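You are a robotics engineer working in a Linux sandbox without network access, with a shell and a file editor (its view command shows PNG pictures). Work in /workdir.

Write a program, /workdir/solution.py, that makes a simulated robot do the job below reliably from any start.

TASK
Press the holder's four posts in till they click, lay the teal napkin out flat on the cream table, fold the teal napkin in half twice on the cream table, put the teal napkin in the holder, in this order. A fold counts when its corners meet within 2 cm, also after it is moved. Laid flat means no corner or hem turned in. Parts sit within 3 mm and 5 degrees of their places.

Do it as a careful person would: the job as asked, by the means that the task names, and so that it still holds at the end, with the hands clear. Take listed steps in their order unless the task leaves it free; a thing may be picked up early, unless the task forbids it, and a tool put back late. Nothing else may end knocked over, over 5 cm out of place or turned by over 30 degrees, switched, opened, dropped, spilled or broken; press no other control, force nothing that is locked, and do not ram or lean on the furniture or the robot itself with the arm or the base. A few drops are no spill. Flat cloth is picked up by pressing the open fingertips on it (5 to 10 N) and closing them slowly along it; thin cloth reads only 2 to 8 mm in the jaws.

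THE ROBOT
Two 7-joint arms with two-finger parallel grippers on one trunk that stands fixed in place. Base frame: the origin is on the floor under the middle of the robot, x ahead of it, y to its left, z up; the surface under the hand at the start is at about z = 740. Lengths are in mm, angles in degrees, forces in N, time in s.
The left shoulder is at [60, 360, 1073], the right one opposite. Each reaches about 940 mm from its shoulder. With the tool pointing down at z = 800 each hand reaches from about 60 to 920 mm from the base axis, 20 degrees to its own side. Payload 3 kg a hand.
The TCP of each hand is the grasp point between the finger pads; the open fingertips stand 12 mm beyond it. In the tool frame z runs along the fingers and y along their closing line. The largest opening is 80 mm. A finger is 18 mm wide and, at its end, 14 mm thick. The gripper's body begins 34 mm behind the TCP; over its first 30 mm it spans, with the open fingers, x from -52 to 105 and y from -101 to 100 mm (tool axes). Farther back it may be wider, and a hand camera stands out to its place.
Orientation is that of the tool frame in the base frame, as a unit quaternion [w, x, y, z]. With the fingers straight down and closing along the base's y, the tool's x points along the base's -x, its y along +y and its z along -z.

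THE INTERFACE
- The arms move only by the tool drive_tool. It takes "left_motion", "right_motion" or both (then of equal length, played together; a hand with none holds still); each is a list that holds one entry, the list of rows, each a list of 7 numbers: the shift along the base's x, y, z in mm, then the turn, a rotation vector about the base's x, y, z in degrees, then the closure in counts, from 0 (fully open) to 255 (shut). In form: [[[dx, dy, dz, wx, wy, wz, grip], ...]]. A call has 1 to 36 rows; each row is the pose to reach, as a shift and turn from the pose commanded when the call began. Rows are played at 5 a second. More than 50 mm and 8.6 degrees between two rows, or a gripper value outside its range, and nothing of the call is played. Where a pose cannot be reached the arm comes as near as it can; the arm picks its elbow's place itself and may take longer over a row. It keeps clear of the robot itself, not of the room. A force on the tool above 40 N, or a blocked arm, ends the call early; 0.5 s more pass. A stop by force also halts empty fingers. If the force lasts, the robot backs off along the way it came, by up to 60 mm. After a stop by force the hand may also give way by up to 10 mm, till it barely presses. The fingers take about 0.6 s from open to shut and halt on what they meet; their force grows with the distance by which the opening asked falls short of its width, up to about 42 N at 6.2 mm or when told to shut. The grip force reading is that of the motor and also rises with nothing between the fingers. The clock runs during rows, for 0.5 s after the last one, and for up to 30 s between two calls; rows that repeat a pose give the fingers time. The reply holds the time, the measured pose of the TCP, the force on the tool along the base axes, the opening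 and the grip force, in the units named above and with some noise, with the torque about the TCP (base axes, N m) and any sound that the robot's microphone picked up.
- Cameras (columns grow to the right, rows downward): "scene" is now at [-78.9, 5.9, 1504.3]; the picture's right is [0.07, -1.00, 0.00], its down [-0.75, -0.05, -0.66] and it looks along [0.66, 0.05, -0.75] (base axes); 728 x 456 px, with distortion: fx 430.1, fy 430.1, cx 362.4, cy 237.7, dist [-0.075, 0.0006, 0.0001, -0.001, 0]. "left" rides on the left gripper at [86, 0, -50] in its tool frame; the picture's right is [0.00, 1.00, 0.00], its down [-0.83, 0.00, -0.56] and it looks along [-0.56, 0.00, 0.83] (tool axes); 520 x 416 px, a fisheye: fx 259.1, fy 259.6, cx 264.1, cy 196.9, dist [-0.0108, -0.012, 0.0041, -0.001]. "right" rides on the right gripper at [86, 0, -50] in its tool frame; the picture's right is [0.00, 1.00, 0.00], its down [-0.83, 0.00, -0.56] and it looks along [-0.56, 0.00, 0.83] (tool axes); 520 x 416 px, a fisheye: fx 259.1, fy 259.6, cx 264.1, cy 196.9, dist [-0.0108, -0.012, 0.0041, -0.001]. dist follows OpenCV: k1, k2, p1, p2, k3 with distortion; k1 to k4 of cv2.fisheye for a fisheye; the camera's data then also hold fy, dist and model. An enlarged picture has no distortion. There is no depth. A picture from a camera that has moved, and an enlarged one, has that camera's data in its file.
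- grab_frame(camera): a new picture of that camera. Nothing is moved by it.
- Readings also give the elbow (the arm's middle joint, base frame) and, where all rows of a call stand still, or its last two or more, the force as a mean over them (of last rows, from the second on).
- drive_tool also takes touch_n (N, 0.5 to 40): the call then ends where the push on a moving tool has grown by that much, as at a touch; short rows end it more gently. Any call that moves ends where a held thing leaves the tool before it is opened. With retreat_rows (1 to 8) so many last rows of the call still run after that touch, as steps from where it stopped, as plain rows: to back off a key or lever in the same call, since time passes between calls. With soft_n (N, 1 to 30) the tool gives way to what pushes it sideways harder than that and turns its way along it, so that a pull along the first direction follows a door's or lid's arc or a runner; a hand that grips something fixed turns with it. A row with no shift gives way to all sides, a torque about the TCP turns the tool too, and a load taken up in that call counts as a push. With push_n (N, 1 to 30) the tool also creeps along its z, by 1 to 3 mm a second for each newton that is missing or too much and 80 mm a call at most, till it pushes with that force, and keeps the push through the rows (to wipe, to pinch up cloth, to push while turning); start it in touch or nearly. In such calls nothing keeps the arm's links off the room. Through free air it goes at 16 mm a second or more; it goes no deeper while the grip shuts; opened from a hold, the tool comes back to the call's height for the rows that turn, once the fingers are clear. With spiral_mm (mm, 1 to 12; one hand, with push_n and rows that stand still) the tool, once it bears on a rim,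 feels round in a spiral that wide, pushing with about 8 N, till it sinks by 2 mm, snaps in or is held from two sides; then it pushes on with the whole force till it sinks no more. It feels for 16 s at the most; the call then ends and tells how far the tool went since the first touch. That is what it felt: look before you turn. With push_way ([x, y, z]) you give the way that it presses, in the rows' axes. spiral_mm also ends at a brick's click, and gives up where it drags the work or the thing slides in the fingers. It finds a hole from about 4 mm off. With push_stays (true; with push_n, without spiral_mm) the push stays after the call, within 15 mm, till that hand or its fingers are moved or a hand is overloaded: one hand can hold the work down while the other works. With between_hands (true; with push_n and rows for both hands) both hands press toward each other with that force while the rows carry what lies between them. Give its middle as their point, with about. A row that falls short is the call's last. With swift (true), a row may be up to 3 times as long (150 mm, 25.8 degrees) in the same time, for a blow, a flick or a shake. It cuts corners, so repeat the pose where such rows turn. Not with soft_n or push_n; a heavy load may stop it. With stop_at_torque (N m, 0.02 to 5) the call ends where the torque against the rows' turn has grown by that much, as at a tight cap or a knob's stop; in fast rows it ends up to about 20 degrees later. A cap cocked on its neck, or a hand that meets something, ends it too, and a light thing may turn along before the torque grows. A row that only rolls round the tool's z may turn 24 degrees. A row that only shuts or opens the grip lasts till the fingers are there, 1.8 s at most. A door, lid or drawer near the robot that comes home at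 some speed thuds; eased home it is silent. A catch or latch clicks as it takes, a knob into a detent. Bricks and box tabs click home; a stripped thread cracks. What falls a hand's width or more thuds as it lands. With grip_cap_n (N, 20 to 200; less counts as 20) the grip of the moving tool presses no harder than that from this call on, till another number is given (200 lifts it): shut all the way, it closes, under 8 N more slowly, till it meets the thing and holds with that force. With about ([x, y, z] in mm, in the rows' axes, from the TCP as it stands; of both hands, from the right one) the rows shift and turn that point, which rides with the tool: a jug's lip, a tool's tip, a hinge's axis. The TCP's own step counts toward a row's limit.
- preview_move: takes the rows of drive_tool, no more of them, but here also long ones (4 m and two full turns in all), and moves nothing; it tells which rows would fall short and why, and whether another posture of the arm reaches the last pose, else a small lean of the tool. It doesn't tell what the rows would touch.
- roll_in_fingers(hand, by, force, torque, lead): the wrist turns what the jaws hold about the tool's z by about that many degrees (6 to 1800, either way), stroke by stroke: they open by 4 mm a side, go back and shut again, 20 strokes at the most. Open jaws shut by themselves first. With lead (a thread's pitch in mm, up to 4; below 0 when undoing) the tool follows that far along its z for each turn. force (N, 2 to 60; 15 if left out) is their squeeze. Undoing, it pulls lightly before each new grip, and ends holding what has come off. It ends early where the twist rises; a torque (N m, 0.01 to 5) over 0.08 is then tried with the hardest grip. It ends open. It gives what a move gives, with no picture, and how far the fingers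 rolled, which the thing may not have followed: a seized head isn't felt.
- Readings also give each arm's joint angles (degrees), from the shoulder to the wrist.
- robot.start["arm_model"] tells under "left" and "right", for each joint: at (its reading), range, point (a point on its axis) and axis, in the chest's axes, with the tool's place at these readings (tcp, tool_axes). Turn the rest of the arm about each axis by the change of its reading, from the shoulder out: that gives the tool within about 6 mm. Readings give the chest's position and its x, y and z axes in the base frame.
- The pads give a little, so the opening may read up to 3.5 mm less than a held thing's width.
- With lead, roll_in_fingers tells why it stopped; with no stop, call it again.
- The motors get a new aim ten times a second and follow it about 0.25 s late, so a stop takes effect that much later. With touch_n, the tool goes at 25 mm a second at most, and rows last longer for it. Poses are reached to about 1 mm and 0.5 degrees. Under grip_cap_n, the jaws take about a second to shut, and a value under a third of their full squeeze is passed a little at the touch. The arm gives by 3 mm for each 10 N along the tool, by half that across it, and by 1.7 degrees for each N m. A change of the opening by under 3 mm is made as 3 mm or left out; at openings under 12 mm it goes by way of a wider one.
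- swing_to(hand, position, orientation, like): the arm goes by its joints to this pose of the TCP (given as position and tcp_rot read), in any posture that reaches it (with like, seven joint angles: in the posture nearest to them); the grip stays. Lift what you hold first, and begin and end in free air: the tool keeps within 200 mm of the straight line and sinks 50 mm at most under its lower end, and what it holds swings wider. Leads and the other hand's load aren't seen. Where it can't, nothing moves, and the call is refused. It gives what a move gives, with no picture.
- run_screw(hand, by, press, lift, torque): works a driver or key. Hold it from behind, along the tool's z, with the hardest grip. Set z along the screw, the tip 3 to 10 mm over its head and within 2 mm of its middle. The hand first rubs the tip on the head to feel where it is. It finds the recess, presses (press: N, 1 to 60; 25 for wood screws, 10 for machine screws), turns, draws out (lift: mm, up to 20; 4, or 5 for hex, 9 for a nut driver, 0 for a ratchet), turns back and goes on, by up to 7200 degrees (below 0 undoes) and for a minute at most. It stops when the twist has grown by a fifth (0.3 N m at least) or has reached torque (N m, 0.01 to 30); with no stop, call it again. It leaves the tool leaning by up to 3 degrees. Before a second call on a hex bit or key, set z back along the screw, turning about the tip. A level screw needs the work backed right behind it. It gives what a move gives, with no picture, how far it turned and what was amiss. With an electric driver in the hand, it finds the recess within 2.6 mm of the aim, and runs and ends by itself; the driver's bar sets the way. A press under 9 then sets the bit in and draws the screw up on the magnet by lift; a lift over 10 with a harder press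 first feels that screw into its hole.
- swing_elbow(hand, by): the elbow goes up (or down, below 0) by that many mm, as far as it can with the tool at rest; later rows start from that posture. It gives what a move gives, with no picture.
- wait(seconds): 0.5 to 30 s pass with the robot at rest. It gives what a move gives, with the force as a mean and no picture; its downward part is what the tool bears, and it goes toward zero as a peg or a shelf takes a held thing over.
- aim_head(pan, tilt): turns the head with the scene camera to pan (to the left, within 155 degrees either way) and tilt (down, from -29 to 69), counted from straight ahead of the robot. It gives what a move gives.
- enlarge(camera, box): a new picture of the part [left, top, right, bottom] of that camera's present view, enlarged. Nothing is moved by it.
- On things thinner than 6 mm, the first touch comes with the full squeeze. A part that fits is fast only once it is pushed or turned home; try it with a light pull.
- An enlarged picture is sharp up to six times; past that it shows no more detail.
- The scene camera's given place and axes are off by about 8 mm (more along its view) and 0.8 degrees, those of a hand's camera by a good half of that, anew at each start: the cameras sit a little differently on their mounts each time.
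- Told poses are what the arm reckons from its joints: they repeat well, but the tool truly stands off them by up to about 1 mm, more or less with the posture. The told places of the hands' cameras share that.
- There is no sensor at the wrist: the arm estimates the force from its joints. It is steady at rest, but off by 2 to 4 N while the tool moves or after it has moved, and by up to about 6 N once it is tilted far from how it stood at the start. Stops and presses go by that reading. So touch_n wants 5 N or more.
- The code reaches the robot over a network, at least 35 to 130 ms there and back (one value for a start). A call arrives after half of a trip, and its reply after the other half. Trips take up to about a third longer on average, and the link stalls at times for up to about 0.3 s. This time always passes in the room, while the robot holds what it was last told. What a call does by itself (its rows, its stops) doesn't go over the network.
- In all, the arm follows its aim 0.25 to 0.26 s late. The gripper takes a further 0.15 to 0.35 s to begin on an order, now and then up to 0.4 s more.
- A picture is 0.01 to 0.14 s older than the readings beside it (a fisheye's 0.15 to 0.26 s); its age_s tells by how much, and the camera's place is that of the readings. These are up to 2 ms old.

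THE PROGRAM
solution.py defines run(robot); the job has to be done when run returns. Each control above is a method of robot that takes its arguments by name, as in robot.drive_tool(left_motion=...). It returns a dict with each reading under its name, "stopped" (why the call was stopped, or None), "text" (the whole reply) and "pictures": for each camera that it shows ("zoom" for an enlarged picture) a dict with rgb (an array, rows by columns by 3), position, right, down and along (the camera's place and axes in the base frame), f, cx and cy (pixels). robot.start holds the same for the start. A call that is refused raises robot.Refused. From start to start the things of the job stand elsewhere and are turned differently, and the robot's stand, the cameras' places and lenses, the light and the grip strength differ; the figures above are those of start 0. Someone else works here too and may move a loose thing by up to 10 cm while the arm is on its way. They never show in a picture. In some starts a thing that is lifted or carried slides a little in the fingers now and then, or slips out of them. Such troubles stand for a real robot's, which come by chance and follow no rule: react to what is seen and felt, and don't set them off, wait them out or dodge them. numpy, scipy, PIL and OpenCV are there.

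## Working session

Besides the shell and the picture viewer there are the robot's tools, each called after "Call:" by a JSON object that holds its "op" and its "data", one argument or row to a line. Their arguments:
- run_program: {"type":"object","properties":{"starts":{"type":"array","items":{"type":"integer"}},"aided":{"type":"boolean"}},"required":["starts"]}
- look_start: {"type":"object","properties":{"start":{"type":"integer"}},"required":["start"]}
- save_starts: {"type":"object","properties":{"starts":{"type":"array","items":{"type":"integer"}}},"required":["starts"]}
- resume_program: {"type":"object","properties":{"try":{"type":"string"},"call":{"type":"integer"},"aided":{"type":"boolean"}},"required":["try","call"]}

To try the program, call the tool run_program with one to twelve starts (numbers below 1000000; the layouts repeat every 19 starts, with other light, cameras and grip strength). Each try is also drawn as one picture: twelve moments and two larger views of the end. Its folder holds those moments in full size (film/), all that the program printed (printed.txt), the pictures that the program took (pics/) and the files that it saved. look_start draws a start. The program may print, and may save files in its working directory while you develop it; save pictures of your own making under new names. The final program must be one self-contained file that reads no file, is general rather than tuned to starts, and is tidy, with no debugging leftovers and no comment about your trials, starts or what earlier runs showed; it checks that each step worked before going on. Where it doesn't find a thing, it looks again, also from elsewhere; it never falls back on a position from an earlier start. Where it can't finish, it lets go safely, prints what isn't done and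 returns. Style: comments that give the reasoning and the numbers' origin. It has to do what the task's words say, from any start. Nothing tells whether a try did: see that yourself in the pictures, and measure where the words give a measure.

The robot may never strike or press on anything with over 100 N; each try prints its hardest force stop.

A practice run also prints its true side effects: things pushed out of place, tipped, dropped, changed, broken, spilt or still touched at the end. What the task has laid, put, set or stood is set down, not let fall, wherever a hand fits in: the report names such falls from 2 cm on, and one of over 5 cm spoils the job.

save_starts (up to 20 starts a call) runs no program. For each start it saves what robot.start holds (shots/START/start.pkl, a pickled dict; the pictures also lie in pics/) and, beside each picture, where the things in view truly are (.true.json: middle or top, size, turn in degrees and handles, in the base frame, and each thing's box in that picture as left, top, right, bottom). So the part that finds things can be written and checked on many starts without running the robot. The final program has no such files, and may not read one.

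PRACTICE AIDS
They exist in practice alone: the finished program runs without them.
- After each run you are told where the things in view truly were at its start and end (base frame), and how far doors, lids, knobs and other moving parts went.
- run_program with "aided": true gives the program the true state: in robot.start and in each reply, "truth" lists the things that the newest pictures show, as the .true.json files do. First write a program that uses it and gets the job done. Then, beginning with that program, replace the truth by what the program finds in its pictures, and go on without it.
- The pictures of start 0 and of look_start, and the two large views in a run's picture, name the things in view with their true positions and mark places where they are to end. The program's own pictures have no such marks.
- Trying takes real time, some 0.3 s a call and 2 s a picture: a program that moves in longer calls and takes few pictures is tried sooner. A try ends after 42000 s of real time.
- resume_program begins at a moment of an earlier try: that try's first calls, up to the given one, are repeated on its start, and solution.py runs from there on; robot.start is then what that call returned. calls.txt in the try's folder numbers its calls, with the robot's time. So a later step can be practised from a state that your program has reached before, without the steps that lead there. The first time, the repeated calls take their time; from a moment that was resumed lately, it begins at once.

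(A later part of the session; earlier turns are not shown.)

View /workdir/v/a.png

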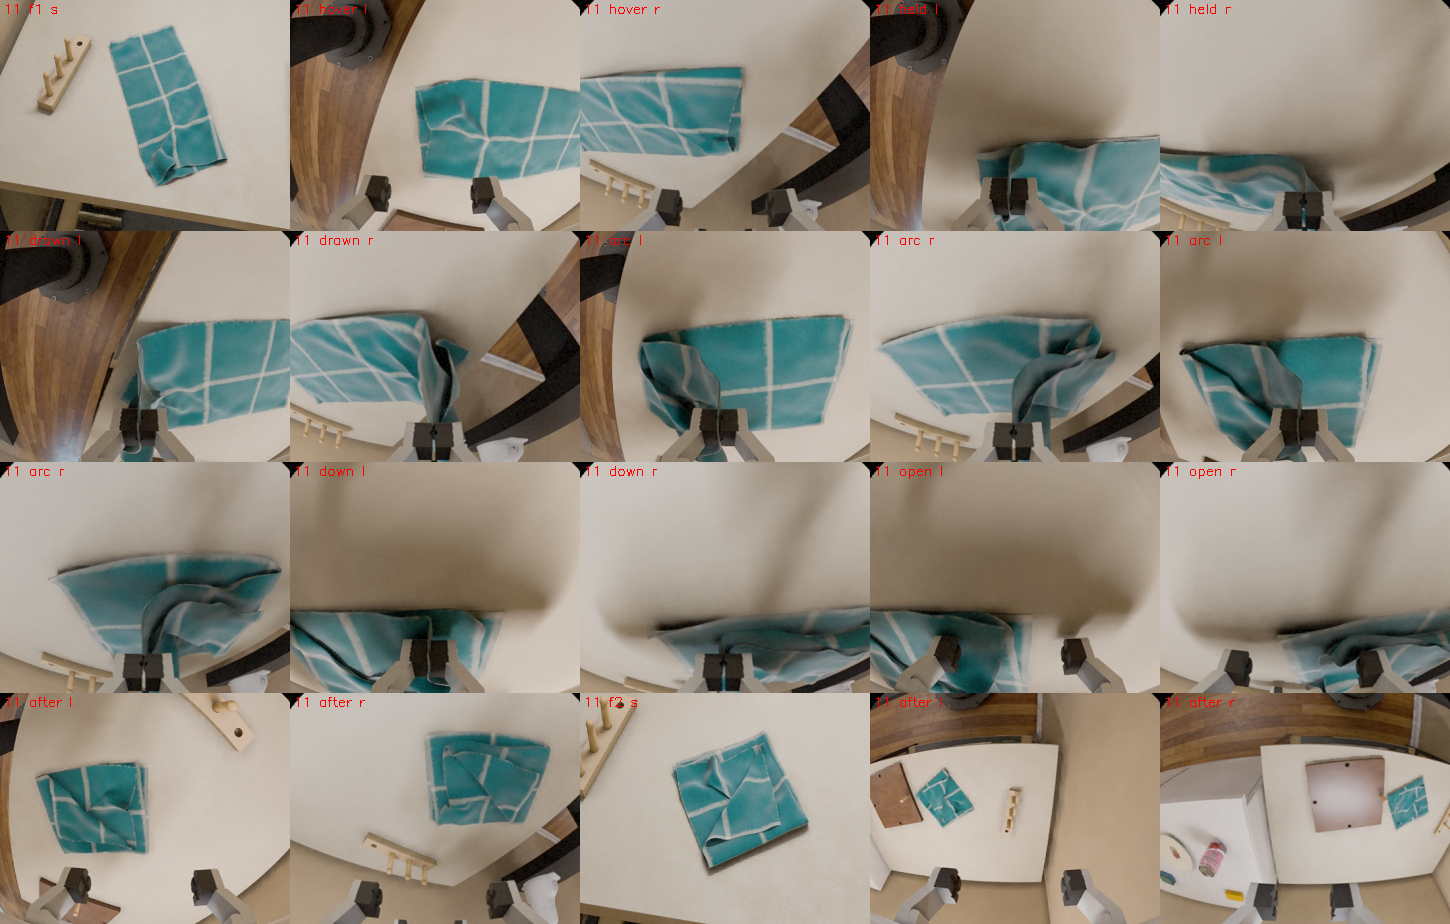

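```bash
cd /workdir && cat > src/z42.py <<'EOF'
def run(robot):
    room=Room(robot); room.park(); room.find_things(); rig=room.rig; H=Hands(room)
    inward=heading(30); poses={'left':tilted(at((470,70),752),-60,0),'right':tilted(at((543,-56),753.9),120,15)}
    def trial(hands,push,step=0.0):
        P={h:Pinch(poses[h].p[:2],0,52.,26*inward,push=push,step=step) for h in hands}; Q={h:poses[h] for h in hands}
        H.hover(P,Q)
        H.descend({h: Pose(p.p + 10 * UP, p.yaw, p.lean + P[h].roll(52)) for h, p in Q.items()}); H.press(push,Q)
        j0={h:np.array(rig.now[h+'_joint angles']) for h in hands}; f0={h[0]:(rig.force(h),rig.now[h+'_ft_torque']) for h in hands}
        H.work_jaws(0.0,{h:P[h].sweep for h in hands},10,push)
        log(hands,push,'before',f0,'after',{h[0]:(rig.force(h),rig.pose(h).p-Q[h].p,np.array(rig.now[h+'_joint angles'])-j0[h]) for h in hands})
        H.shift(30*UP,speed=60)
    for push in (12,12,12,6,6): trial(HANDS,push)
    room.park()
    for push in (12,12,12,6,6): trial(['right'],push)
    for push in (12,6):
        H.descend({'right':poses['right'].moved(10*UP)},52.); H.press(push,['right']); log('press',rig.force('right'))
        for k in range(4): H.shift(at(4*inward,0),['right'],speed=13); log('  slide',rig.force('right'),rig.pose('right').p)
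        H.shift(30*UP,speed=60)
EOF
python3 src/build.py z42.py state=055_start11
```

```text
2409 lines
```

Call:
{"op": "run_program", "data": {
  "starts": [17]
}}

```text
start 17: the program ran to its end; ended at 174 s after 90 calls; force stops 7, the hardest at 56 N; side effects: none; picture: runs/086_start17/film.png
truly, at the start (base frame, mm): napkin holder middle [789.0, -148.0, 749.0], turned -139.0 degrees; beech post middle [635.0, 333.0, 778.0], turned -59.0 degrees; beech post middle [678.0, 359.0, 778.0], turned -59.0 degrees; beech post middle [720.0, 385.0, 778.0], turned -59.0 degrees; beech post middle [763.0, 410.0, 778.0], turned -59.0 degrees; teal napkin middle [638.0, 153.0, 761.0], its own corners [[578.0, 132.0, 741.0], [674.0, 39.0, 742.0], [628.0, 227.0, 783.0], [602.0, 302.0, 741.0]], 20% lying open; cream table top [770.0, 20.0, 740.0], turned -90.0 degrees; holder top [789.0, -148.0, 758.0], turned -139.0 degrees; drilled block middle [699.0, 372.0, 749.0], turned -59.0 degrees
truly, at the end (base frame, mm): napkin holder middle [789.0, -148.0, 749.0], turned -139.0 degrees; beech post middle [635.0, 333.0, 778.0], turned -59.0 degrees; beech post middle [678.0, 359.0, 778.0], turned -59.0 degrees; beech post middle [720.0, 385.0, 778.0], turned -59.0 degrees; beech post middle [763.0, 410.0, 778.0], turned -59.0 degrees; teal napkin middle [638.0, 154.0, 760.0], its own corners [[578.0, 132.0, 741.0], [674.0, 39.0, 742.0], [652.0, 255.0, 769.0], [602.0, 302.0, 741.0]], 20% lying open; cream table top [770.0, 20.0, 740.0], turned -90.0 degrees; holder top [789.0, -148.0, 758.0], turned -139.0 degrees; drilled block middle [699.0, 372.0, 749.0], turned -59.0 degrees
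```

```bash
cd /workdir; R=$(ls runs | tail -1); echo $R; src/lg.sh runs/$R 1,80 400
```

```text
086_start17
 stop: row 2 (left hand): the force on the tool passed its limit at 40 N (the readings are from after the {'left': <[471.9 69.9 752.6] yaw -60>, 'right': <[543.5 -55.1 754.1] yaw 120 lean [-7.4 12.6]>}
('left', 'right') 12 before {'l': (([-2.1, 1.6, 10.3]), [0.37, -0.18, 0.13]), 'r': (([-3.4, -3.4, 12.8]), [0.02, 0.16, -0.04])} after {'l': (([-1.5, -0.5, 0.2]), ([ 1.9, -0.1, 0.6]), ([ 0. , 0. , 0. , -0.1, 0. , 0.1, 0.1])), 'r': (([ 0.7, -1.2, -0.2]), ([0.5, 0.9, 0.2]), ([ 0. , -0.1, 0. , 0. , -0.1, 0. , 0.2]))}
 stop: row 11 (left hand): the force on the tool passed its limit at 48 N (the readings are from after the {'left': <[490.1 80.2 752.8] yaw -60>, 'right': <[563.2 -45.5 754. ] yaw 120 lean [-7.4 12.6]>}
('left', 'right') 12 before {'l': (([-2.9, 3.3, 11.5]), [0.19, 0.1, 0.16]), 'r': (([-5.3, -1.9, 12.4]), [-0.27, 0.08, -0.07])} after {'l': (([-1.4, -0.1, -0.4]), ([20.1, 10.2, 0.8]), ([-2.3, 0.8, 0.2, -2. , 0.3, 1.2, -2.2])), 'r': (([-3. , -2.5, 2.5]), ([20.2, 10.5, 0.1]), ([ 0.2, 2.4, -0.6, -4.9, -1.7, 2.5, 1.7]))}
 stop: row 8 (right hand): the force on the tool passed its limit at 40 N (the readings are from after the {'left': <[484.3 77.5 752.4] yaw -60>, 'right': <[556.4 -49. 754.1] yaw 120 lean [-7.5 12.9]>}
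('left', 'right') 12 before {'l': (([-3.1, 2.4, 11.6]), [0.39, -0.22, 0.14]), 'r': (([-2.6, -3.3, 10.5]), [0.04, 0.02, 0.06])} after {'l': (([-2.3, -0.5, 0.3]), ([14.3, 7.5, 0.4]), ([-1.8, 0.6, 0.3, -1.4, 0.2, 1. , -1.8])), 'r': (([-0.9, -2. , 0.7]), ([13.4, 7. , 0.2]), ([ 0.4, 1.6, -0.7, -3.2, -1.3, 1.6, 1.6]))}
 stop: row 11 (left hand): the force on the tool passed its limit at 40 N (the readings are from after the {'left': <[491. 80. 752.5] yaw -60>, 'right': <[563.9 -44.5 753.9] yaw 120 lean [-7.4 12.6]>}
('left', 'right') 6 before {'l': (([-3.3, 2.3, 7.6]), [0.01, 0.01, -0.21]), 'r': (([-1. , -0.2, 5.1]), [-0.29, -0.03, -0.09])} after {'l': (([-1.6, -1.2, -0.9]), ([21. , 10. , 0.5]), ([-2.2, 0.9, 0.2, -2.2, 0.3, 1.3, -2.2])), 'r': (([-1.1, -1. , 0.3]), ([20.9, 11.5, 0. ]), ([ 0.8, 2.5, -1. , -5. , -1.9, 2.4, 2.4]))}
('left', 'right') 6 before {'l': (([-2.1, 1.1, 5.6]), [0.2, -0.05, 0]), 'r': (([-0.3, -1.7, 7.3]), [0.04, 0.04, 0.08])} after {'l': (([-7.3, -0.9, 5.9]), ([20.9, 12.1, 0.6]), ([-2.5, 1. , 0.2, -2. , 0.2, 1.1, -2.8])), 'r': (([-3.4, -4.3, 5.8]), ([21.7, 12.1, 0.1]), ([ 0.1, 2.7, -0.4, -5.4, -1.3, 2.8, 1.7]))}
 stop: row 11 (right hand): the force on the tool passed its limit at 56 N (the readings are from after th {'right': <[563.1 -44.9 754. ] yaw 120 lean [-7.4 12.7]>}
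['right'] 12 before {'r': (([-2.4, -1.3, 12.7]), [0.02, 0.1, 0.05])} after {'r': (([-0.1, -0.5, 0.5]), ([20.1, 11.1, 0.1]), ([ 0.6, 2.4, -0.9, -4.8, -1.8, 2.4, 2.2]))}
 stop: row 11 (right hand): the force on the tool passed its limit at 44 N (the readings are from after th {'right': <[562.5 -45.9 754. ] yaw 120 lean [-7.3 12.6]>}
['right'] 12 before {'r': (([-3.7, -3.2, 12. ]), [-0.12, -0.26, -0.06])} after {'r': (([-2.3, -1.3, 1.3]), ([19.5, 10.1, 0.1]), ([ 0.4, 2.3, -0.8, -4.7, -1.6, 2.4, 1.9]))}
 stop: row 8 (right hand): the force on the tool passed its limit at 42 N (the readings are from after the {'right': <[556.3 -49.5 754.1] yaw 120 lean [-7.3 12.6]>}
['right'] 12 before {'r': (([-4.3, -1.5, 12.8]), [-0.2, 0.06, -0.11])} after {'r': (([-0.3, -2.5, 1.9]), ([13.3, 6.5, 0.2]), ([ 0.6, 1.5, -0.8, -3.2, -1.3, 1.5, 1.7]))}
['right'] 6 before {'r': (([-0.4, -0.7, 5.1]), [-0.07, -0.04, 0.16])} after {'r': (([-3.3, -4.1, 4.9]), ([22.6, 12.4, 0.3]), ([ 0.5, 2.7, -0.9, -5.5, -1.7, 2.6, 2.2]))}
['right'] 6 before {'r': (([-2. , -1.8, 5.8]), [0.03, -0.05, -0.13])} after {'r': (([-5.4, -3.6, 7.1]), ([22.5, 12.3, 0.1]), ([ 1.1, 2.6, -1.2, -5.5, -2. , 2.7, 2.7]))}
press [ 0. -0.5 9.9]
 slide [-0.7 -0.4 6. ] [547.2 -53.9 754. ]
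 slide [-3.1 -3.2 10.3] [550.8 -51.9 754.2]
 slide [-0.8 -3.6 9.7] [554.1 -49.9 754.2]
 slide [-5.5 -4.9 10.2] [557. -48.5 754. ]
press [-3.5 -3.2 8.4]
 slide [-1.8 -1.2 4.1] [546.3 -54.4 754.2]
 slide [-2.9 -2. 5.6] [549.8 -52.8 754.2]
 slide [-4.3 -4.2 6.9] [552.9 -51.1 754.2]
 slide [-4. -3.2 5.7] [556.9 -48.7 754. ]
```

```bash
cd /workdir && cat > src/z42.py <<'EOF'
def run(robot):
    room=Room(robot); room.park(); room.find_things(); rig=room.rig; H=Hands(room)
    inward=heading(30); poses={'left':tilted(at((470,70),752),-60,0),'right':tilted(at((543,-56),753.9),120,15)}
    def trial(hands,push,rows,cap):
        P={h:Pinch(poses[h].p[:2],0,52.,26*inward,push=push) for h in hands}; Q={h:poses[h] for h in hands}; H.pinches=P
        H.descend({h: p.moved(6*UP) for h, p in Q.items()},52.); H.press(push,Q); opt=dict(grip_cap_n=cap)
        r=rig.play({h:[(p.moved(at(19*t*inward,0)),52-38*t) for t in [*np.linspace(0,1,rows+1)[1:],1,1]] for h,p in H.poses().items()},push_n=push,push_way=STRAIGHT_DOWN,**opt)
        s1=r['stopped']; w1=[rig.width(h) for h in hands]; s2=None
        if not s1:
            H.press(2,Q); s2=rig.play({h:[(p.moved(at(6*inward,0)),0)]*3 for h,p in H.poses().items()},push_n=2,push_way=STRAIGHT_DOWN,**opt)['stopped']
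        log(push,rows,cap,w1,str(s1)[:80],str(s2)[:80])
        H.shift(8*UP,speed=60); rig.go({h:p.moved(8*UP) for h,p in Q.items()},opening=52.)
    H.hover({h:Pinch((0,0),0,52.) for h in HANDS},poses); H.descend({h: p.moved(8*UP) for h, p in poses.items()},52.)
    for cap in (200,60):
        for push,rows in ((12,6),(7,6),(7,12),(4,6)):
            for k in range(4): trial(HANDS,push,rows,cap)
EOF
python3 src/build.py z42.py state=055_start11
```

```text
2407 lines
```

Call:
{"op": "run_program", "data": {
  "starts": [17],
  "aided": true
}}

```text
start 17: the program ran to its end; ended at 383 s after 265 calls; force stops 24, the hardest at 58 N; side effects: none; picture: runs/087_start17/film.png
truly, at the start (base frame, mm): napkin holder middle [789.0, -148.0, 749.0], turned -139.0 degrees; beech post middle [635.0, 333.0, 778.0], turned -59.0 degrees; beech post middle [678.0, 359.0, 778.0], turned -59.0 degrees; beech post middle [720.0, 385.0, 778.0], turned -59.0 degrees; beech post middle [763.0, 410.0, 778.0], turned -59.0 degrees; teal napkin middle [638.0, 153.0, 761.0], its own corners [[578.0, 132.0, 741.0], [674.0, 39.0, 742.0], [628.0, 227.0, 783.0], [602.0, 302.0, 741.0]], 20% lying open; cream table top [770.0, 20.0, 740.0], turned -90.0 degrees; holder top [789.0, -148.0, 758.0], turned -139.0 degrees; drilled block middle [699.0, 372.0, 749.0], turned -59.0 degrees
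truly, at the end (base frame, mm): napkin holder middle [789.0, -148.0, 749.0], turned -139.0 degrees; beech post middle [635.0, 333.0, 778.0], turned -59.0 degrees; beech post middle [678.0, 359.0, 778.0], turned -59.0 degrees; beech post middle [720.0, 385.0, 778.0], turned -59.0 degrees; beech post middle [763.0, 410.0, 778.0], turned -59.0 degrees; teal napkin middle [638.0, 153.0, 761.0], its own corners [[578.0, 132.0, 741.0], [674.0, 39.0, 742.0], [628.0, 227.0, 783.0], [602.0, 302.0, 741.0]], 20% lying open; cream table top [770.0, 20.0, 740.0], turned -90.0 degrees; holder top [789.0, -148.0, 758.0], turned -139.0 degrees; drilled block middle [699.0, 372.0, 749.0], turned -59.0 degrees
```

```bash
cd /workdir; R=$(ls runs | tail -1); echo $R; src/lg.sh runs/$R 1,80 400 "stop:" | sed 's/the force on the tool passed its limit//g'
```

```text
087_start17
12 6 200 [43.6, 39.3] row 2 (left hand):  at 40 N (th None
12 6 200 [38.3, 33] row 3 (left hand):  at 40 N (th None
12 6 200 [33.3, 32.7] row 3 (right hand):  at 40 N (t None
12 6 200 [41.2, 32.7] row 3 (left hand):  at 50 N (th None
7 6 200 [40.3, 38.9] row 2 (left hand):  at 40 N (th None
7 6 200 [13.5, 13.2] None row 2 (right hand):  at 40 N (t
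7 6 200 [13.9, 13.5] row 6 (right hand):  at 40 N (t None
7 6 200 [26.7, 29.4] row 4 (right hand):  at 40 N (t None
7 12 200 [30, 29.7] row 7 (right hand):  at 40 N (t None
7 12 200 [14.5, 13.2] None None
7 12 200 [14.2, 16.8] row 12 (right hand):  at 40 N ( None
7 12 200 [23.4, 26.4] row 9 (left hand):  at 40 N (th None
4 6 200 [14.2, 13.9] None row 3 (right hand):  at 40 N (t
4 6 200 [14.2, 13.9] None None
4 6 200 [14.9, 13.2] None None
4 6 200 [14.5, 13.5] None None
12 6 60 [33, 33.3] row 3 (left hand):  at 58 N (th None
12 6 60 [33.7, 33.3] row 3 (left hand):  at 40 N (th None
12 6 60 [32.7, 38.9] row 3 (right hand):  at 45 N (t None
12 6 60 [32.7, 39.3] row 3 (right hand):  at 40 N (t None
7 6 60 [26.1, 33.3] row 4 (right hand):  at 40 N (t None
7 6 60 [20.1, 26.4] row 5 (right hand):  at 40 N (t None
7 6 60 [14.5, 14.5] None None
7 6 60 [13.9, 13.5] None None
7 12 60 [39.3, 38.9] row 4 (left hand):  at 40 N (th None
7 12 60 [13.9, 13.2] None None
7 12 60 [14.5, 13.9] row 13 (left hand):  at 40 N (t None
7 12 60 [13.9, 14.2] None None
4 6 60 [14.5, 13.5] None None
4 6 60 [14.2, 13.9] None None
4 6 60 [13.9, 14.2] None None
4 6 60 [13.9, 14.9] None None
```

```bash
cd /workdir && python3 - <<'EOF'
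import sys; sys.path.insert(0,'/tmp')
from ed import *
between(F,'''    def __init__(self, place, angle, jaws=PINCH_JAWS''','''    def roll(self''','''    def __init__(self, place, angle, jaws=PINCH_JAWS, sweep=(0.0, 0.0), slack=0, step=0.0, tilts=(0, 6, -6, 12, -15, 22, -28)):
        self.place, self.angle, self.jaws, self.slack = np.array(place), angle, jaws, slack
        self.sweep, self.step, self.tilts = np.array(sweep), step, tilts

''')
between(F,'''    jaws = EDGE_JAWS[layers]
''','''class Hold:''','''    jaws, inset = EDGE_JAWS[layers], EDGE_INSET["left" if along[1] < 0 else "right"]
    return Pinch(corner + (jaws / 2 - 6) * inward + inset * along, angle_of(along), jaws, jaws / 2 * inward,
                 step=LAYER * layers, tilts=range(-5, 21, 5))


''')
sub(F,'''HOLDING = 0.9 ''','''LAYER = 0.67                # the cloth's thickness
HOLDING = 0.9 ''')
between(F,'''    def work_jaws(self''','''    def carry(self''','''    def work_jaws(self, opening, shifts, push=0.0):
        """Takes the jaws evenly to an opening while each hand of {hand: shift} shifts level, with that push if any.

        A fingertip that moves on the bare table may judder, which reads as a push and ends the call; then it goes on.
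        """
        starts, done = {hand: self.rig.opening[hand] for hand in shifts}, dict.fromkeys(shifts, 0.0)

        def row(hand, pose, t):
            gaps = [starts[hand] + share * (opening - starts[hand]) for share in (done[hand], t)]
            roll = self.pinches[hand].roll(min(gaps)) - self.pinches[hand].roll(gaps[0])
            return Pose(pose.p + at((t - done[hand]) * shifts[hand], 0), pose.yaw, pose.lean + roll), gaps[1]

        for _ in range(5):
            rows = max(2, round(10 * (1 - min(done.values()))))
            steps = {h: [row(h, pose, t) for t in [*np.linspace(done[h], 1, rows + 1)[1:], 1, 1]]
                     for h, pose in self.poses(shifts).items()}
            if not self.rig.play(steps, **(dict(push_n=push, push_way=STRAIGHT_DOWN) if push else {}))["stopped"]:
                break
            for hand in shifts:
                done[hand] = np.clip((self.rig.width(hand) - starts[hand]) / (opening - starts[hand]), 0, 1)
                self.rig.opening[hand] = self.rig.width(hand) if self.rig.width(hand) > 12 else opening
            if push:
                self.press(push, shifts)

    def pinch(self, poses, jaws=None):
        """From above, presses the fingers on the cloth, closes them and lifts a little; True if all hold."""
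        pinches = {hand: self.pinches[hand] for hand in poses}
        self.raked.update({h: round(unit(pinches[h].sweep) @ heading(pose.yaw + 90)) for h, pose in poses.items()})
        self.descend({h: Pose(pose.p + 10 * UP, pose.yaw, pose.lean + pinches[h].roll(pinches[h].jaws))
                      for h, pose in poses.items()}, jaws)
        l0 = [self.rig.pose(h).lean for h in poses]  # DEV
        self.press(PINCH_PUSH, poses)
        off = [np.r_[self.rig.pose(h).p[2] - poses[h].p[2], self.rig.pose(h).lean - l] for h, l in zip(poses, l0)]; f = [self.rig.force(h)[2] for h in poses]  # DEV
        self.work_jaws(0.0, {h: pinch.sweep for h, pinch in pinches.items()}, PINCH_PUSH)
        self.rig.go({h: Pose(self.rig.pose(h).p + 20 * UP, pose.yaw, pose.lean) for h, pose in poses.items()}, speed=60)
        log("  pinch", *poses.values(), "off", *off, "F", np.array(f), "w", [self.rig.width(h) for h in poses], "t", self.rig.now["time_s"])  # DEV
        return all(map(self.holds, poses))

''')
sub(F,'''for h, pose in self.poses().items()}, 10)
''','''for h, pose in self.poses().items()})
''')
sub(F,'''line for h in HANDS}, 10, 4.0)''','''line for h in HANDS}, 4.0)''')
sub(G,'''        held = hands.pinch(poses)
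        probe(hands, "held")  # DEV
''','''        held = hands.pinch(poses)
        probe(hands, "held")  # DEV
        for hand in HANDS:
            if held and pinches[hand].step:     # a layer that was missed still lies where the edge was
                patch = level_grid(corners[hand] + shifts[hand], -out, along[hand], (4, 20), (8, 34))
                left_behind = teal_in(self.room.look(hand), self.room.cream[hand], patch).mean()
                log("  left behind", hand, round(left_behind, 2))  # DEV
                held = left_behind < 0.3
''')
# no-progress exit for the slide
sub(C,'''        for _ in range(6):
            self.refind_holder()
''','''        for _ in range(6 if len(self.seated) > 1 else 2):     # by one post it can hardly be turned
            self.refind_holder()
''')
EOF
grep -n "work_jaws\|push=" src/[c-h]_*.py
cat > src/z40.py <<'EOF'
def run(robot):
    room=Room(robot); restore(room); room.in_block=[1,2,3]; n=Napkin(room); o=n.see('s0')
    if o.width>230:
        n.fold_first(o); probe(n.hands,'after'); o=n.see('f1'); log('misfit',n.strip_misfit(o))
    for k in range(3):
        if o.width<230 and o.length>300: n.fold_second(o); probe(n.hands,'after'); o=n.see('f2'); log('misfit',n.square_misfit(o))
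    if o.length<240: n.put_in_holder(o)
EOF
python3 src/build.py z40.py state=055_start11; grep "no edge" runs/085_start11/log.txt | head -1 | sed 's/.*right/right/' | cut -c1-300
```

```text
src/f_cloth.py:182:    def work_jaws(self, opening, shifts, push=0.0):
src/f_cloth.py:215:        self.work_jaws(0.0, {h: pinch.sweep for h, pinch in pinches.items()}, PINCH_PUSH)
src/f_cloth.py:275:        self.work_jaws(jaws, {h: way * self.raked[h] * jaws / 2 * heading(pose.yaw + 90) for h, pose in self.poses().items()})
src/f_cloth.py:290:        self.work_jaws(jaws, {h: SIDE[h] * (12 + jaws / 2) * line for h in HANDS}, 4.0)
2418 lines
right': []}
```

```bash
cd /workdir && python3 - <<'EOF'
import sys; sys.path.insert(0,'/tmp')
from ed import *
sub(G,'''SHOULDER["right"][:2]) - 765) * ahead''','''SHOULDER["right"][:2]) - 760) * ahead''')
sub(G,'''a strip held 155 mm up sags so that its end trails 240 mm behind''','''a strip held 185 mm up sags so that its end trails 245 mm behind''')
sub(G,'''((240, 155), (225, 105))''','''((245, 185), (228, 112))''')
EOF
python3 src/build.py z40.py state=055_start11; grep -c "left behind" solution.py
```

```text
2418 lines
1
```

Call:
{"op": "resume_program", "data": {
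  "try": "055_start11",
  "call": 211,
  "aided": true
}}

```text
start 11: the program ran to its end; ended at 531 s after 141 calls; force stops 0; side effects: none; picture: runs/088_start11/film.png
truly, at the start (base frame, mm): napkin holder middle [669.0, -214.0, 749.0], turned -94.0 degrees; beech post middle [608.0, 372.0, 778.0], turned -101.0 degrees; beech post middle [657.0, 362.0, 778.0], turned -101.0 degrees; beech post middle [706.0, 352.0, 778.0], turned -101.0 degrees; beech post middle [755.0, 342.0, 778.0], turned -101.0 degrees; teal napkin middle [649.0, 181.0, 763.0], its own corners [[565.0, 176.0, 741.0], [666.0, 65.0, 741.0], [644.0, 150.0, 794.0], [603.0, 307.0, 741.0]], 20% lying open; cream table top [770.0, 20.0, 740.0], turned -90.0 degrees; holder top [669.0, -214.0, 758.0], turned -94.0 degrees; drilled block middle [682.0, 357.0, 749.0], turned -101.0 degrees
truly, at the end (base frame, mm): napkin holder middle [603.0, -207.0, 749.0], turned -80.0 degrees; beech post middle [608.0, 373.0, 778.0], turned -101.0 degrees; beech post middle [657.0, 363.0, 778.0], turned -101.0 degrees; beech post middle [706.0, 354.0, 778.0], turned -99.0 degrees; beech post middle [582.0, -87.0, 779.0], turned -109.0 degrees; teal napkin middle [616.0, -203.0, 763.0], its own corners [[669.0, -107.0, 761.0], [676.0, -104.0, 761.0], [675.0, -100.0, 762.0], [684.0, -108.0, 773.0]], 24% lying open; cream table top [770.0, 20.0, 740.0], turned -90.0 degrees; holder top [603.0, -207.0, 758.0], turned -80.0 degrees
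truly, parts that move: drink can ring pull turns from 0 (shut) to 100 (open) degrees: -0 at the start, -0 to -0 on the way, -0 at the end
```

```bash
cd /workdir; R=$(ls runs | tail -1); echo $R; src/lg.sh runs/$R 4,80 230 "shift\|  grip \|  slid "
```

```text
088_start11
 pinch <[476.6 233.8 752.9] yaw 0 lean [-6. -0.]> <[478.2 -76.3 752. ] yaw 0> off [1.3 0. 0.2] [ 1.8 0.1 -0.1] F [7.6 7.3] w [2, 2.2] t 366.3
 @held 267 [2, 2.2] [[365, 59, -30], [-2, 15, -19], [-3, -268, -30], [359, -306, -30]]
 taut 267 289 [-3.2 1.5] [-2.9 0.5]
 @hang 289 [2, 2.2] [[11, 48, -342], [2, 14, -18], [-2, -300, -25], [20, -306, -342]]
 lying left (([-16.8, 20.8]), [(0, 0, -1)])
 lying right (([-24.9, 22.2]), [(3, 3, 0)])
 lying left (([-2.3, -1.7]), [(0, 2, -2)])
 lying right (([-2., 1.]), [(3, 5, 0)])
 @down 267 [2, 2.2] [[-7, 52, -14], [-2, 15, -13], [-1, -282, -14], [-3, -318, -14]]
 @after 348 [58, 58] [[-7, 15, -204], [-3, 11, -193], [-6, -354, -203], [-5, -361, -204]]
SEE f1 [659. 110. 26.] 372 182 fill 0.942 cell 0 area 64 C 2 | open 0.5 top 762 hems 12 365 7 376 diag 369 372 z [741 752 742 741] t 400
misfit 10.6204833984375
 end left [-4.5 0. ] [-2.3 -5.9] [(2, 8, 7), (3, 0, 7)]
 end right [-3. 0.] [-2.7 5.8] []
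 pinch <[474.6 99.4 752. ] yaw -64> <[543.2 -29.5 753.9] yaw 116 lean [-6.6 13.5]> off [1.3 0.2 0.1] [ 1.6 -0.1 -0.2] F [5.8 7.5] w [2.8, 2.8] t 417.3
 @held 146 [2.8, 2.8] [[325, 19, -29], [321, 15, -18], [1, 15, 15], [0, 7, -13]]
 left behind left 0
 left behind right 0
 @drawn 147 [2.8, 2.8] [[222, 22, -123], [217, 18, -112], [0, 14, 15], [0, 7, -13]]
 lying left (([ 3.5, -2. ]), [(0, 2, -2), (1, 7, 1)])
 lying right (([-0.2, -0. ]), [])
 lying left (([2.3, 0.8]), [(0, -1, -1), (1, 4, 2)])
 lying right (([0.7, 0.1]), [])
 @down 147 [2.8, 2.8] [[47, 23, -27], [42, 20, -15], [1, 15, 15], [0, 7, -13]]
 @open 148 [65.8, 65.5] [[14, 24, -26], [14, 23, -21], [15, 18, -21], [4, 6, -10]]
 @after 148 [65.8, 65.5] [[-31, 27, -204], [-32, 26, -200], [-30, 22, -200], [-39, 9, -188]]
SEE f2 [591. 70. -59.] 185 181 fill 0.937 cell 0 area 31 C 4 | open 0.26 top 760 hems 4 5 20 26 diag 7 23 z [741 745 745 757] t 446
misfit 9.70269775390625
 slide: holder [ 656.7 -333.1 -2. ] goal [ 580. -208.4 0. ] [([658, -333, 749], 0, -92)] t 446.5
 slide: holder [ 604.1 -208.2 9.8] goal [ 580. -208.4 0. ] [([604, -208, 749], 0, -80)] t 470
SEE fetched [591. 71. -59.] 185 181 fill 0.936 cell 0 area 31 C 4 | open 0.26 top 760 hems 4 5 20 26 diag 7 23 z [741 745 745 757] t 490
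 end left [-7.5 -1.5] [-8.8 0.6] [(0, 1, 0), (1, 2, 0), (2, 0, 5), (3, 10, 18)]
 end right [-7.5 0. ] [-7. -0.9] []
 pinch <[601.1 163.7 752.7] yaw -59 lean [ 2.6 -4.3]> <[676.4 38.7 753.4] yaw 121 lean [-5.1 8.6]> off [ 1.7 -0.2 0.1] [ 2.3 0.6 -0.2] F [8.1 6.9] w [4.8, 4.5] t 507.9
 @held 145 [4.8, 4.5] [[1, 20, -11], [1, 20, -7], [1, 20, 1], [19, 6, 19]]
 left behind left 0
 left behind right 0
 @hang 145 [4.8, 4.5] [[2, 20, -12], [2, 20, -6], [1, 19, 2], [18, 5, 20]]
 @down 145 [4.8, 4.5] [[1, 20, -11], [1, 20, -7], [2, 19, 2], [18, 6, 20]]
 @after 146 [79.5, 80] [[-1, 16, -184], [6, 18, -184], [6, 22, -183], [14, 13, -172]]
SEE loaded [ 620. -204. -81.] 186 181 fill 0.893 cell 0 area 30 C 3 | open 0.24 top 779 hems 8 4 16 19 diag 9 15 z [761 761 762 773] t 531
```

```bash
cd /workdir && python3 /tmp/seq.py 088_start11 hover,held,hang,drawn,down,open,after,f1,f2,loaded 5 0.7 10..34
```

```text
(no output)
```

View /workdir/v/a.png

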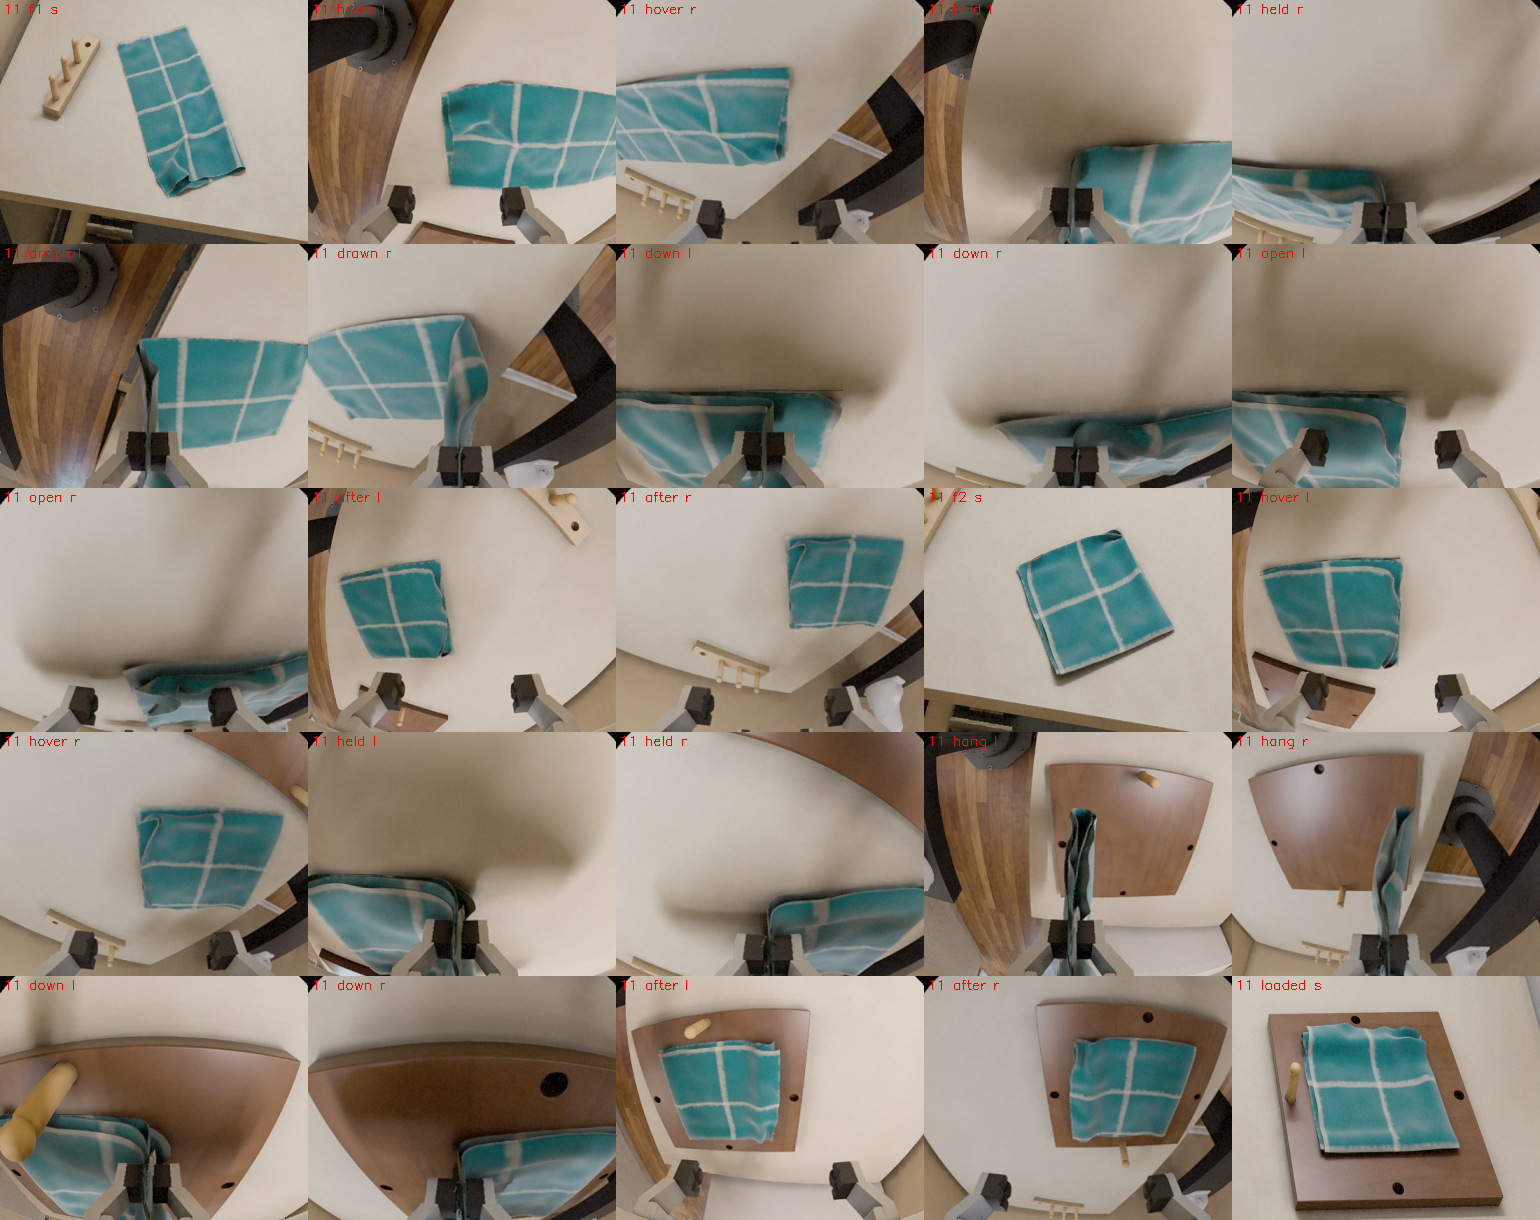

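```bash
cd /workdir && cp -r src bak/c10 && sed -i 's/{"left": 22.0, "right": 18.0}/{"left": 27.0, "right": 17.0}/' src/f_cloth.py && for k in 4 8; do echo == $k; grep -v "mounts\|   holder \[\|   block \[\|   post \[" runs/055_start$k/log.txt | sed -n '/^lane/,$p' | grep "SEE\|move\|stop:\|ELBOW\|short\|hang" | sed 's/; the commanded pose.*{/ {/; s/np.float64//g; s/array//g; s/\.0\b//g; s/  */ /g' | cut -c1-210 | head -24; done
```

```text
== 4
SEE s0 [600. 202. -89.] 242 135 fill 0.746 cell 0 area 24 C 0 | open 0.19 top 805 hems 121 144 126 157 diag 80 248 z [748 743 796 743] t 204
 move tips 1 {'left': ([592, 280])}
 ELBOW [-168.9, 424.2, 1297.9] <[ 337.9 304.4 1207. ] yaw 59 lean [13.1 -9.4]> [13.9, -61.1, -4.7, 150.4, 2.6, 76.1, 69.5]
 hang 0 [1.9] | open 0.1 top 1221 hems 65 238 64 183 diag 247 177 z [ 848 878 1080 1023]
 ELBOW [-168, 431, 1294.9] <[ 337.7 303.6 1203.2] yaw 53 lean [13.2 -9.2]> [15.4, -61.6, -5.5, 151.3, 1.4, 75.3, 65.1]
 stop: stopped in row 3 (left hand): the arm was blocked (forearm on something outside) {'left': <[ 337.7 303.6 1203.2] yaw 53 lean [13.2 -9.2]>}
 short {'left': <[ 337.7 303.6 1203.2] yaw 53 lean [13.2 -9.2]>} []
 ELBOW [-168, 431, 1294.9] <[ 337.7 303.6 1203.1] yaw 53 lean [13.2 -9.2]> [15.4, -61.6, -5.5, 151.3, 1.4, 75.3, 65.1]
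 ELBOW [-171.9, 417.1, 1296] <[ 338.4 304.8 1200.5] yaw 51 lean [13.3 -8.7]> [12.5, -61.5, -3.6, 151.6, 3, 75.1, 60.6]
 stop: stopped in row 3 (left hand): the arm was blocked (forearm on something outside) {'left': <[ 338.4 304.8 1200.5] yaw 51 lean [13.3 -8.7]>}
 short {'left': <[ 338.4 304.8 1200.5] yaw 51 lean [13.3 -8.7]>} []
 ELBOW [-171.9, 417.1, 1296] <[ 338.4 304.9 1200.5] yaw 51 lean [13.3 -8.6]> [12.5, -61.5, -3.7, 151.6, 2.9, 75.1, 60.6]
 ELBOW [-169, 431, 1294] <[ 338.8 304.7 1190.8] yaw 40 lean [13.1 -8.6]> [15.4, -61.9, -5.6, 153.1, 0.7, 74, 51.9]
 stop: stopped in row 4 (left hand): the arm was blocked (forearm on something outside) {'left': <[ 338.8 304.7 1190.8] yaw 40 lean [13.1 -8.6]>}
 short {'left': <[ 338.8 304.7 1190.8] yaw 40 lean [13.1 -8.6]>} []
 ELBOW [-169, 431, 1294] <[ 338.8 304.7 1190.7] yaw 40 lean [13.1 -8.6]> [15.4, -61.9, -5.6, 153.1, 0.7, 74, 51.9]
 ELBOW [-169, 432.3, 1294] <[ 338.8 305.1 1189.7] yaw 38 lean [13.2 -8.2]> [15.6, -61.9, -5.8, 153.3, 0.2, 73.8, 50.4]
 stop: stopped in row 2 (left hand): the arm was blocked (forearm on something outside) {'left': <[ 338.8 305.1 1189.7] yaw 38 lean [13.2 -8.2]>}
 short {'left': <[ 338.8 305.1 1189.7] yaw 38 lean [13.2 -8.2]>} []
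 ELBOW [-169, 432.3, 1294] <[ 338.7 305.1 1189.6] yaw 38 lean [13.2 -8.2]> [15.5, -61.9, -5.8, 153.3, 0.2, 73.8, 50.5]
 ELBOW [-169, 432.3, 1294] <[ 338.7 306. 1189.4] yaw 39 lean [13.2 -8.1]> [15.4, -61.9, -5.7, 153.2, 0.1, 74, 50.6]
 stop: stopped in row 2 (left hand): the arm was blocked (forearm on something outside) {'left': <[ 338.7 306. 1189.4] yaw 39 lean [13.2 -8.1]>}
 short {'left': <[ 338.7 306. 1189.4] yaw 39 lean [13.2 -8.1]>} []
 ELBOW [-169, 432.3, 1294] <[ 338.7 306. 1189.4] yaw 39 lean [13.2 -8.1]> [15.5, -61.9, -5.7, 153.2, 0.1, 74, 50.6]
== 8
SEE s0 [554. 160. 79.] 210 132 fill 0.734 cell 0 area 20 C 0 | open 0.16 top 805 hems 151 176 83 120 diag 108 227 z [741 742 798 742] t 225
 move hem 1 {'left': ([566, 241])}
 ELBOW [-146.8, 422.9, 1318.1] <[ 337.5 313.6 1207.2] yaw -78 lean [ 6.4 -4.3]> [15.1, -56.1, -5, 145.8, -1.2, 83, -66]
 hang 0 [2.3] | open 0.1 top 1223 hems 115 295 48 245 diag 265 261 z [ 848 833 1112 1084]
 ELBOW [-147.2, 431, 1315] <[ 337.3 313.2 1202.9] yaw -83 lean [ 6.6 -4.7]> [16.7, -56.7, -6.2, 146.7, -2.1, 82.2, -70.4]
 stop: stopped in row 3 (left hand): the arm was blocked (forearm on something outside) {'left': <[ 337.3 313.2 1202.9] yaw -83 lean [ 6.6 -4.7]>}
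 short {'left': <[ 337.3 313.2 1202.9] yaw -83 lean [ 6.6 -4.7]>} []
 ELBOW [-147.2, 431, 1315] <[ 337.3 313.2 1202.8] yaw -83 lean [ 6.6 -4.7]> [16.7, -56.7, -6.2, 146.7, -2.1, 82.2, -70.4]
 ELBOW [-150, 420.1, 1316] <[ 337.8 314.9 1198.4] yaw -86 lean [ 6.6 -4.5]> [14.1, -56.6, -4.7, 147.4, -0.9, 81.6, -74.9]
 stop: stopped in row 3 (left hand): the arm was blocked (forearm on something outside) {'left': <[ 337.8 314.9 1198.4] yaw -86 lean [ 6.6 -4.5]>}
 short {'left': <[ 337.8 314.9 1198.4] yaw -86 lean [ 6.6 -4.5]>} []
 ELBOW [-150, 420.1, 1316] <[ 337.9 315.1 1198.3] yaw -86 lean [ 6.7 -4.4]> [14.1, -56.6, -4.7, 147.4, -0.9, 81.7, -74.9]
 ELBOW [-148, 431.1, 1313.9] <[ 338.2 315.1 1191.9] yaw -94 lean [ 6.5 -4.6]> [16.5, -56.9, -6.5, 148.4, -2.3, 81, -81.3]
 stop: stopped in row 4 (left hand): the arm was blocked (forearm on something outside) {'left': <[ 338.2 315.1 1191.9] yaw -94 lean [ 6.5 -4.6]>}
 short {'left': <[ 338.2 315.1 1191.9] yaw -94 lean [ 6.5 -4.6]>} []
 ELBOW [-148, 431.1, 1313.9] <[ 338.2 315.1 1191.8] yaw -94 lean [ 6.5 -4.6]> [16.5, -56.9, -6.5, 148.4, -2.3, 81, -81.3]
 ELBOW [-152, 417, 1315] <[ 338.5 316.7 1189.3] yaw -96 lean [ 6.5 -4.3]> [13.4, -56.7, -4.5, 148.8, -0.8, 80.6, -85.6]
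 stop: stopped in row 3 (left hand): the arm was blocked (forearm on something outside) {'left': <[ 338.5 316.7 1189.3] yaw -96 lean [ 6.5 -4.3]>}
 short {'left': <[ 338.5 316.7 1189.3] yaw -96 lean [ 6.5 -4.3]>} []
 ELBOW [-152, 417, 1315] <[ 338.6 316.9 1189.3] yaw -96 lean [ 6.6 -4.3]> [13.4, -56.7, -4.5, 148.8, -0.8, 80.6, -85.6]
SEE s0 [650. 65. -2.] 199 160 fill 0.662 cell 0 area 21 C 0 | open 0.18 top 801 hems 126 135 41 155 diag 143 110 z [741 741 741 740] t 272
 move hem 1 {'left': ([576, 124])}
 stop: stopped in row 2 (left hand): the held thing left the tool {'left': <[580.1 108.3 766.1] yaw 30 lean [-0.1 0.2]>}
 hang 0 [1.9] | open 0.09 top 1204 hems 234 144 165 221 diag 355 95 z [1131 899 786 936]
```

```bash
cd /workdir && for k in $(seq 0 11); do echo -n "$k: "; sed -n '/^lane/,$p' runs/055_start$k/log.txt | awk '/^SEE/{match($0,/open [0-9.]+/); printf "%s ", substr($0,RSTART+5,RLENGTH-5)} /^ move/{n=gsub(/left/,"left"); r=gsub(/right/,"right"); printf "[%s%s%s%s]", substr($2,1,1), $3, (n?"L":""), (r?"R":"")} /blocked/{printf "!"} /FLAT/{printf "FLAT "} /flipped/{printf "F "}'; echo; done | cut -c1-330
```

```text
0: 0.2 [t1LR]!!!!!!!!0.21 [t1L]0.26 [t1L]0.35 [t1LR]0.67 [h-1LR]0.94 [h1LR]0.96 0.96 FLAT 0.5 
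1: 0.19 [t1L]!!!!!0.17 [t1L]!!!!!!!!0.17 [t1R]0.26 [t1R]0.34 [t1LR]0.53 [t-1LR]0.68 [t1LR]!!0.67 [h-1LR]0.93 0.94 FLAT 0.45 
2: 0.19 [h1L]0.24 [h1L]0.51 [h1LR]0.63 [h-1LR]0.96 [h1LR]0.9 [h-1LR]0.93 [h1LR]0.91 [h-1LR]0.92 0.93 FLAT 0.4 
3: 
4: 0.19 [t1L]!!!!!!!0.18 [t1L]!!0.19 [t1R]0.3 [t1LR]0.3 [t-1LR]0.51 [t1LR]0.78 [h1LR]0.92 [t-1LR]0.86 0.87 FLAT !!0.35 
5: 0.18 [h1L]0.26 [h1R]0.44 [h-1LR]0.44 [h1LR]0.88 [h-1LR]0.94 [h1LR]0.96 [h-1LR]0.95 0.95 FLAT 0.5 0.32 0.31 
6: 0.18 [t1L]0.3 [t1LR]0.42 [t-1LR]0.79 [h1LR]0.95 0.95 FLAT 0.47 
7: 0.18 [t1L]0.18 [t1L]0.35 [t1L]0.33 [t1L]0.29 [t1L]0.27 [t-1LR]0.27 [t-1LR]0.27 [t-1LR]0.27 
8: 0.16 [h1L]!!!!0.18 [h1L]!!0.29 [h1LR]0.39 [h1L]!!!!!!!!!
9: 0.17 [t1L]0.17 [t1L]!!!!0.17 [t1R]0.29 [t1L]!!!!!0.2 [t1L]!!!!0.17 [t1L]!!!!!!0.14 [t1R]0.29 [t1L]0.3 
10: 0.18 [t1L]!!!!!!!0.15 [t1L]!!!!!0.19 [t1L]0.4 [t-1LR]0.45 [t1LR]0.57 [t-1LR]0.69 [t1LR]0.85 [h-1LR]0.96 0.96 FLAT 0.46 
11: 0.2 [h1L]0.32 [h-1LR]0.55 [h1LR]0.94 [h-1LR]0.96 [h1LR]0.97 0.97 FLAT sed: can't read runs/055_start3/log.txt: No such file or directory
```

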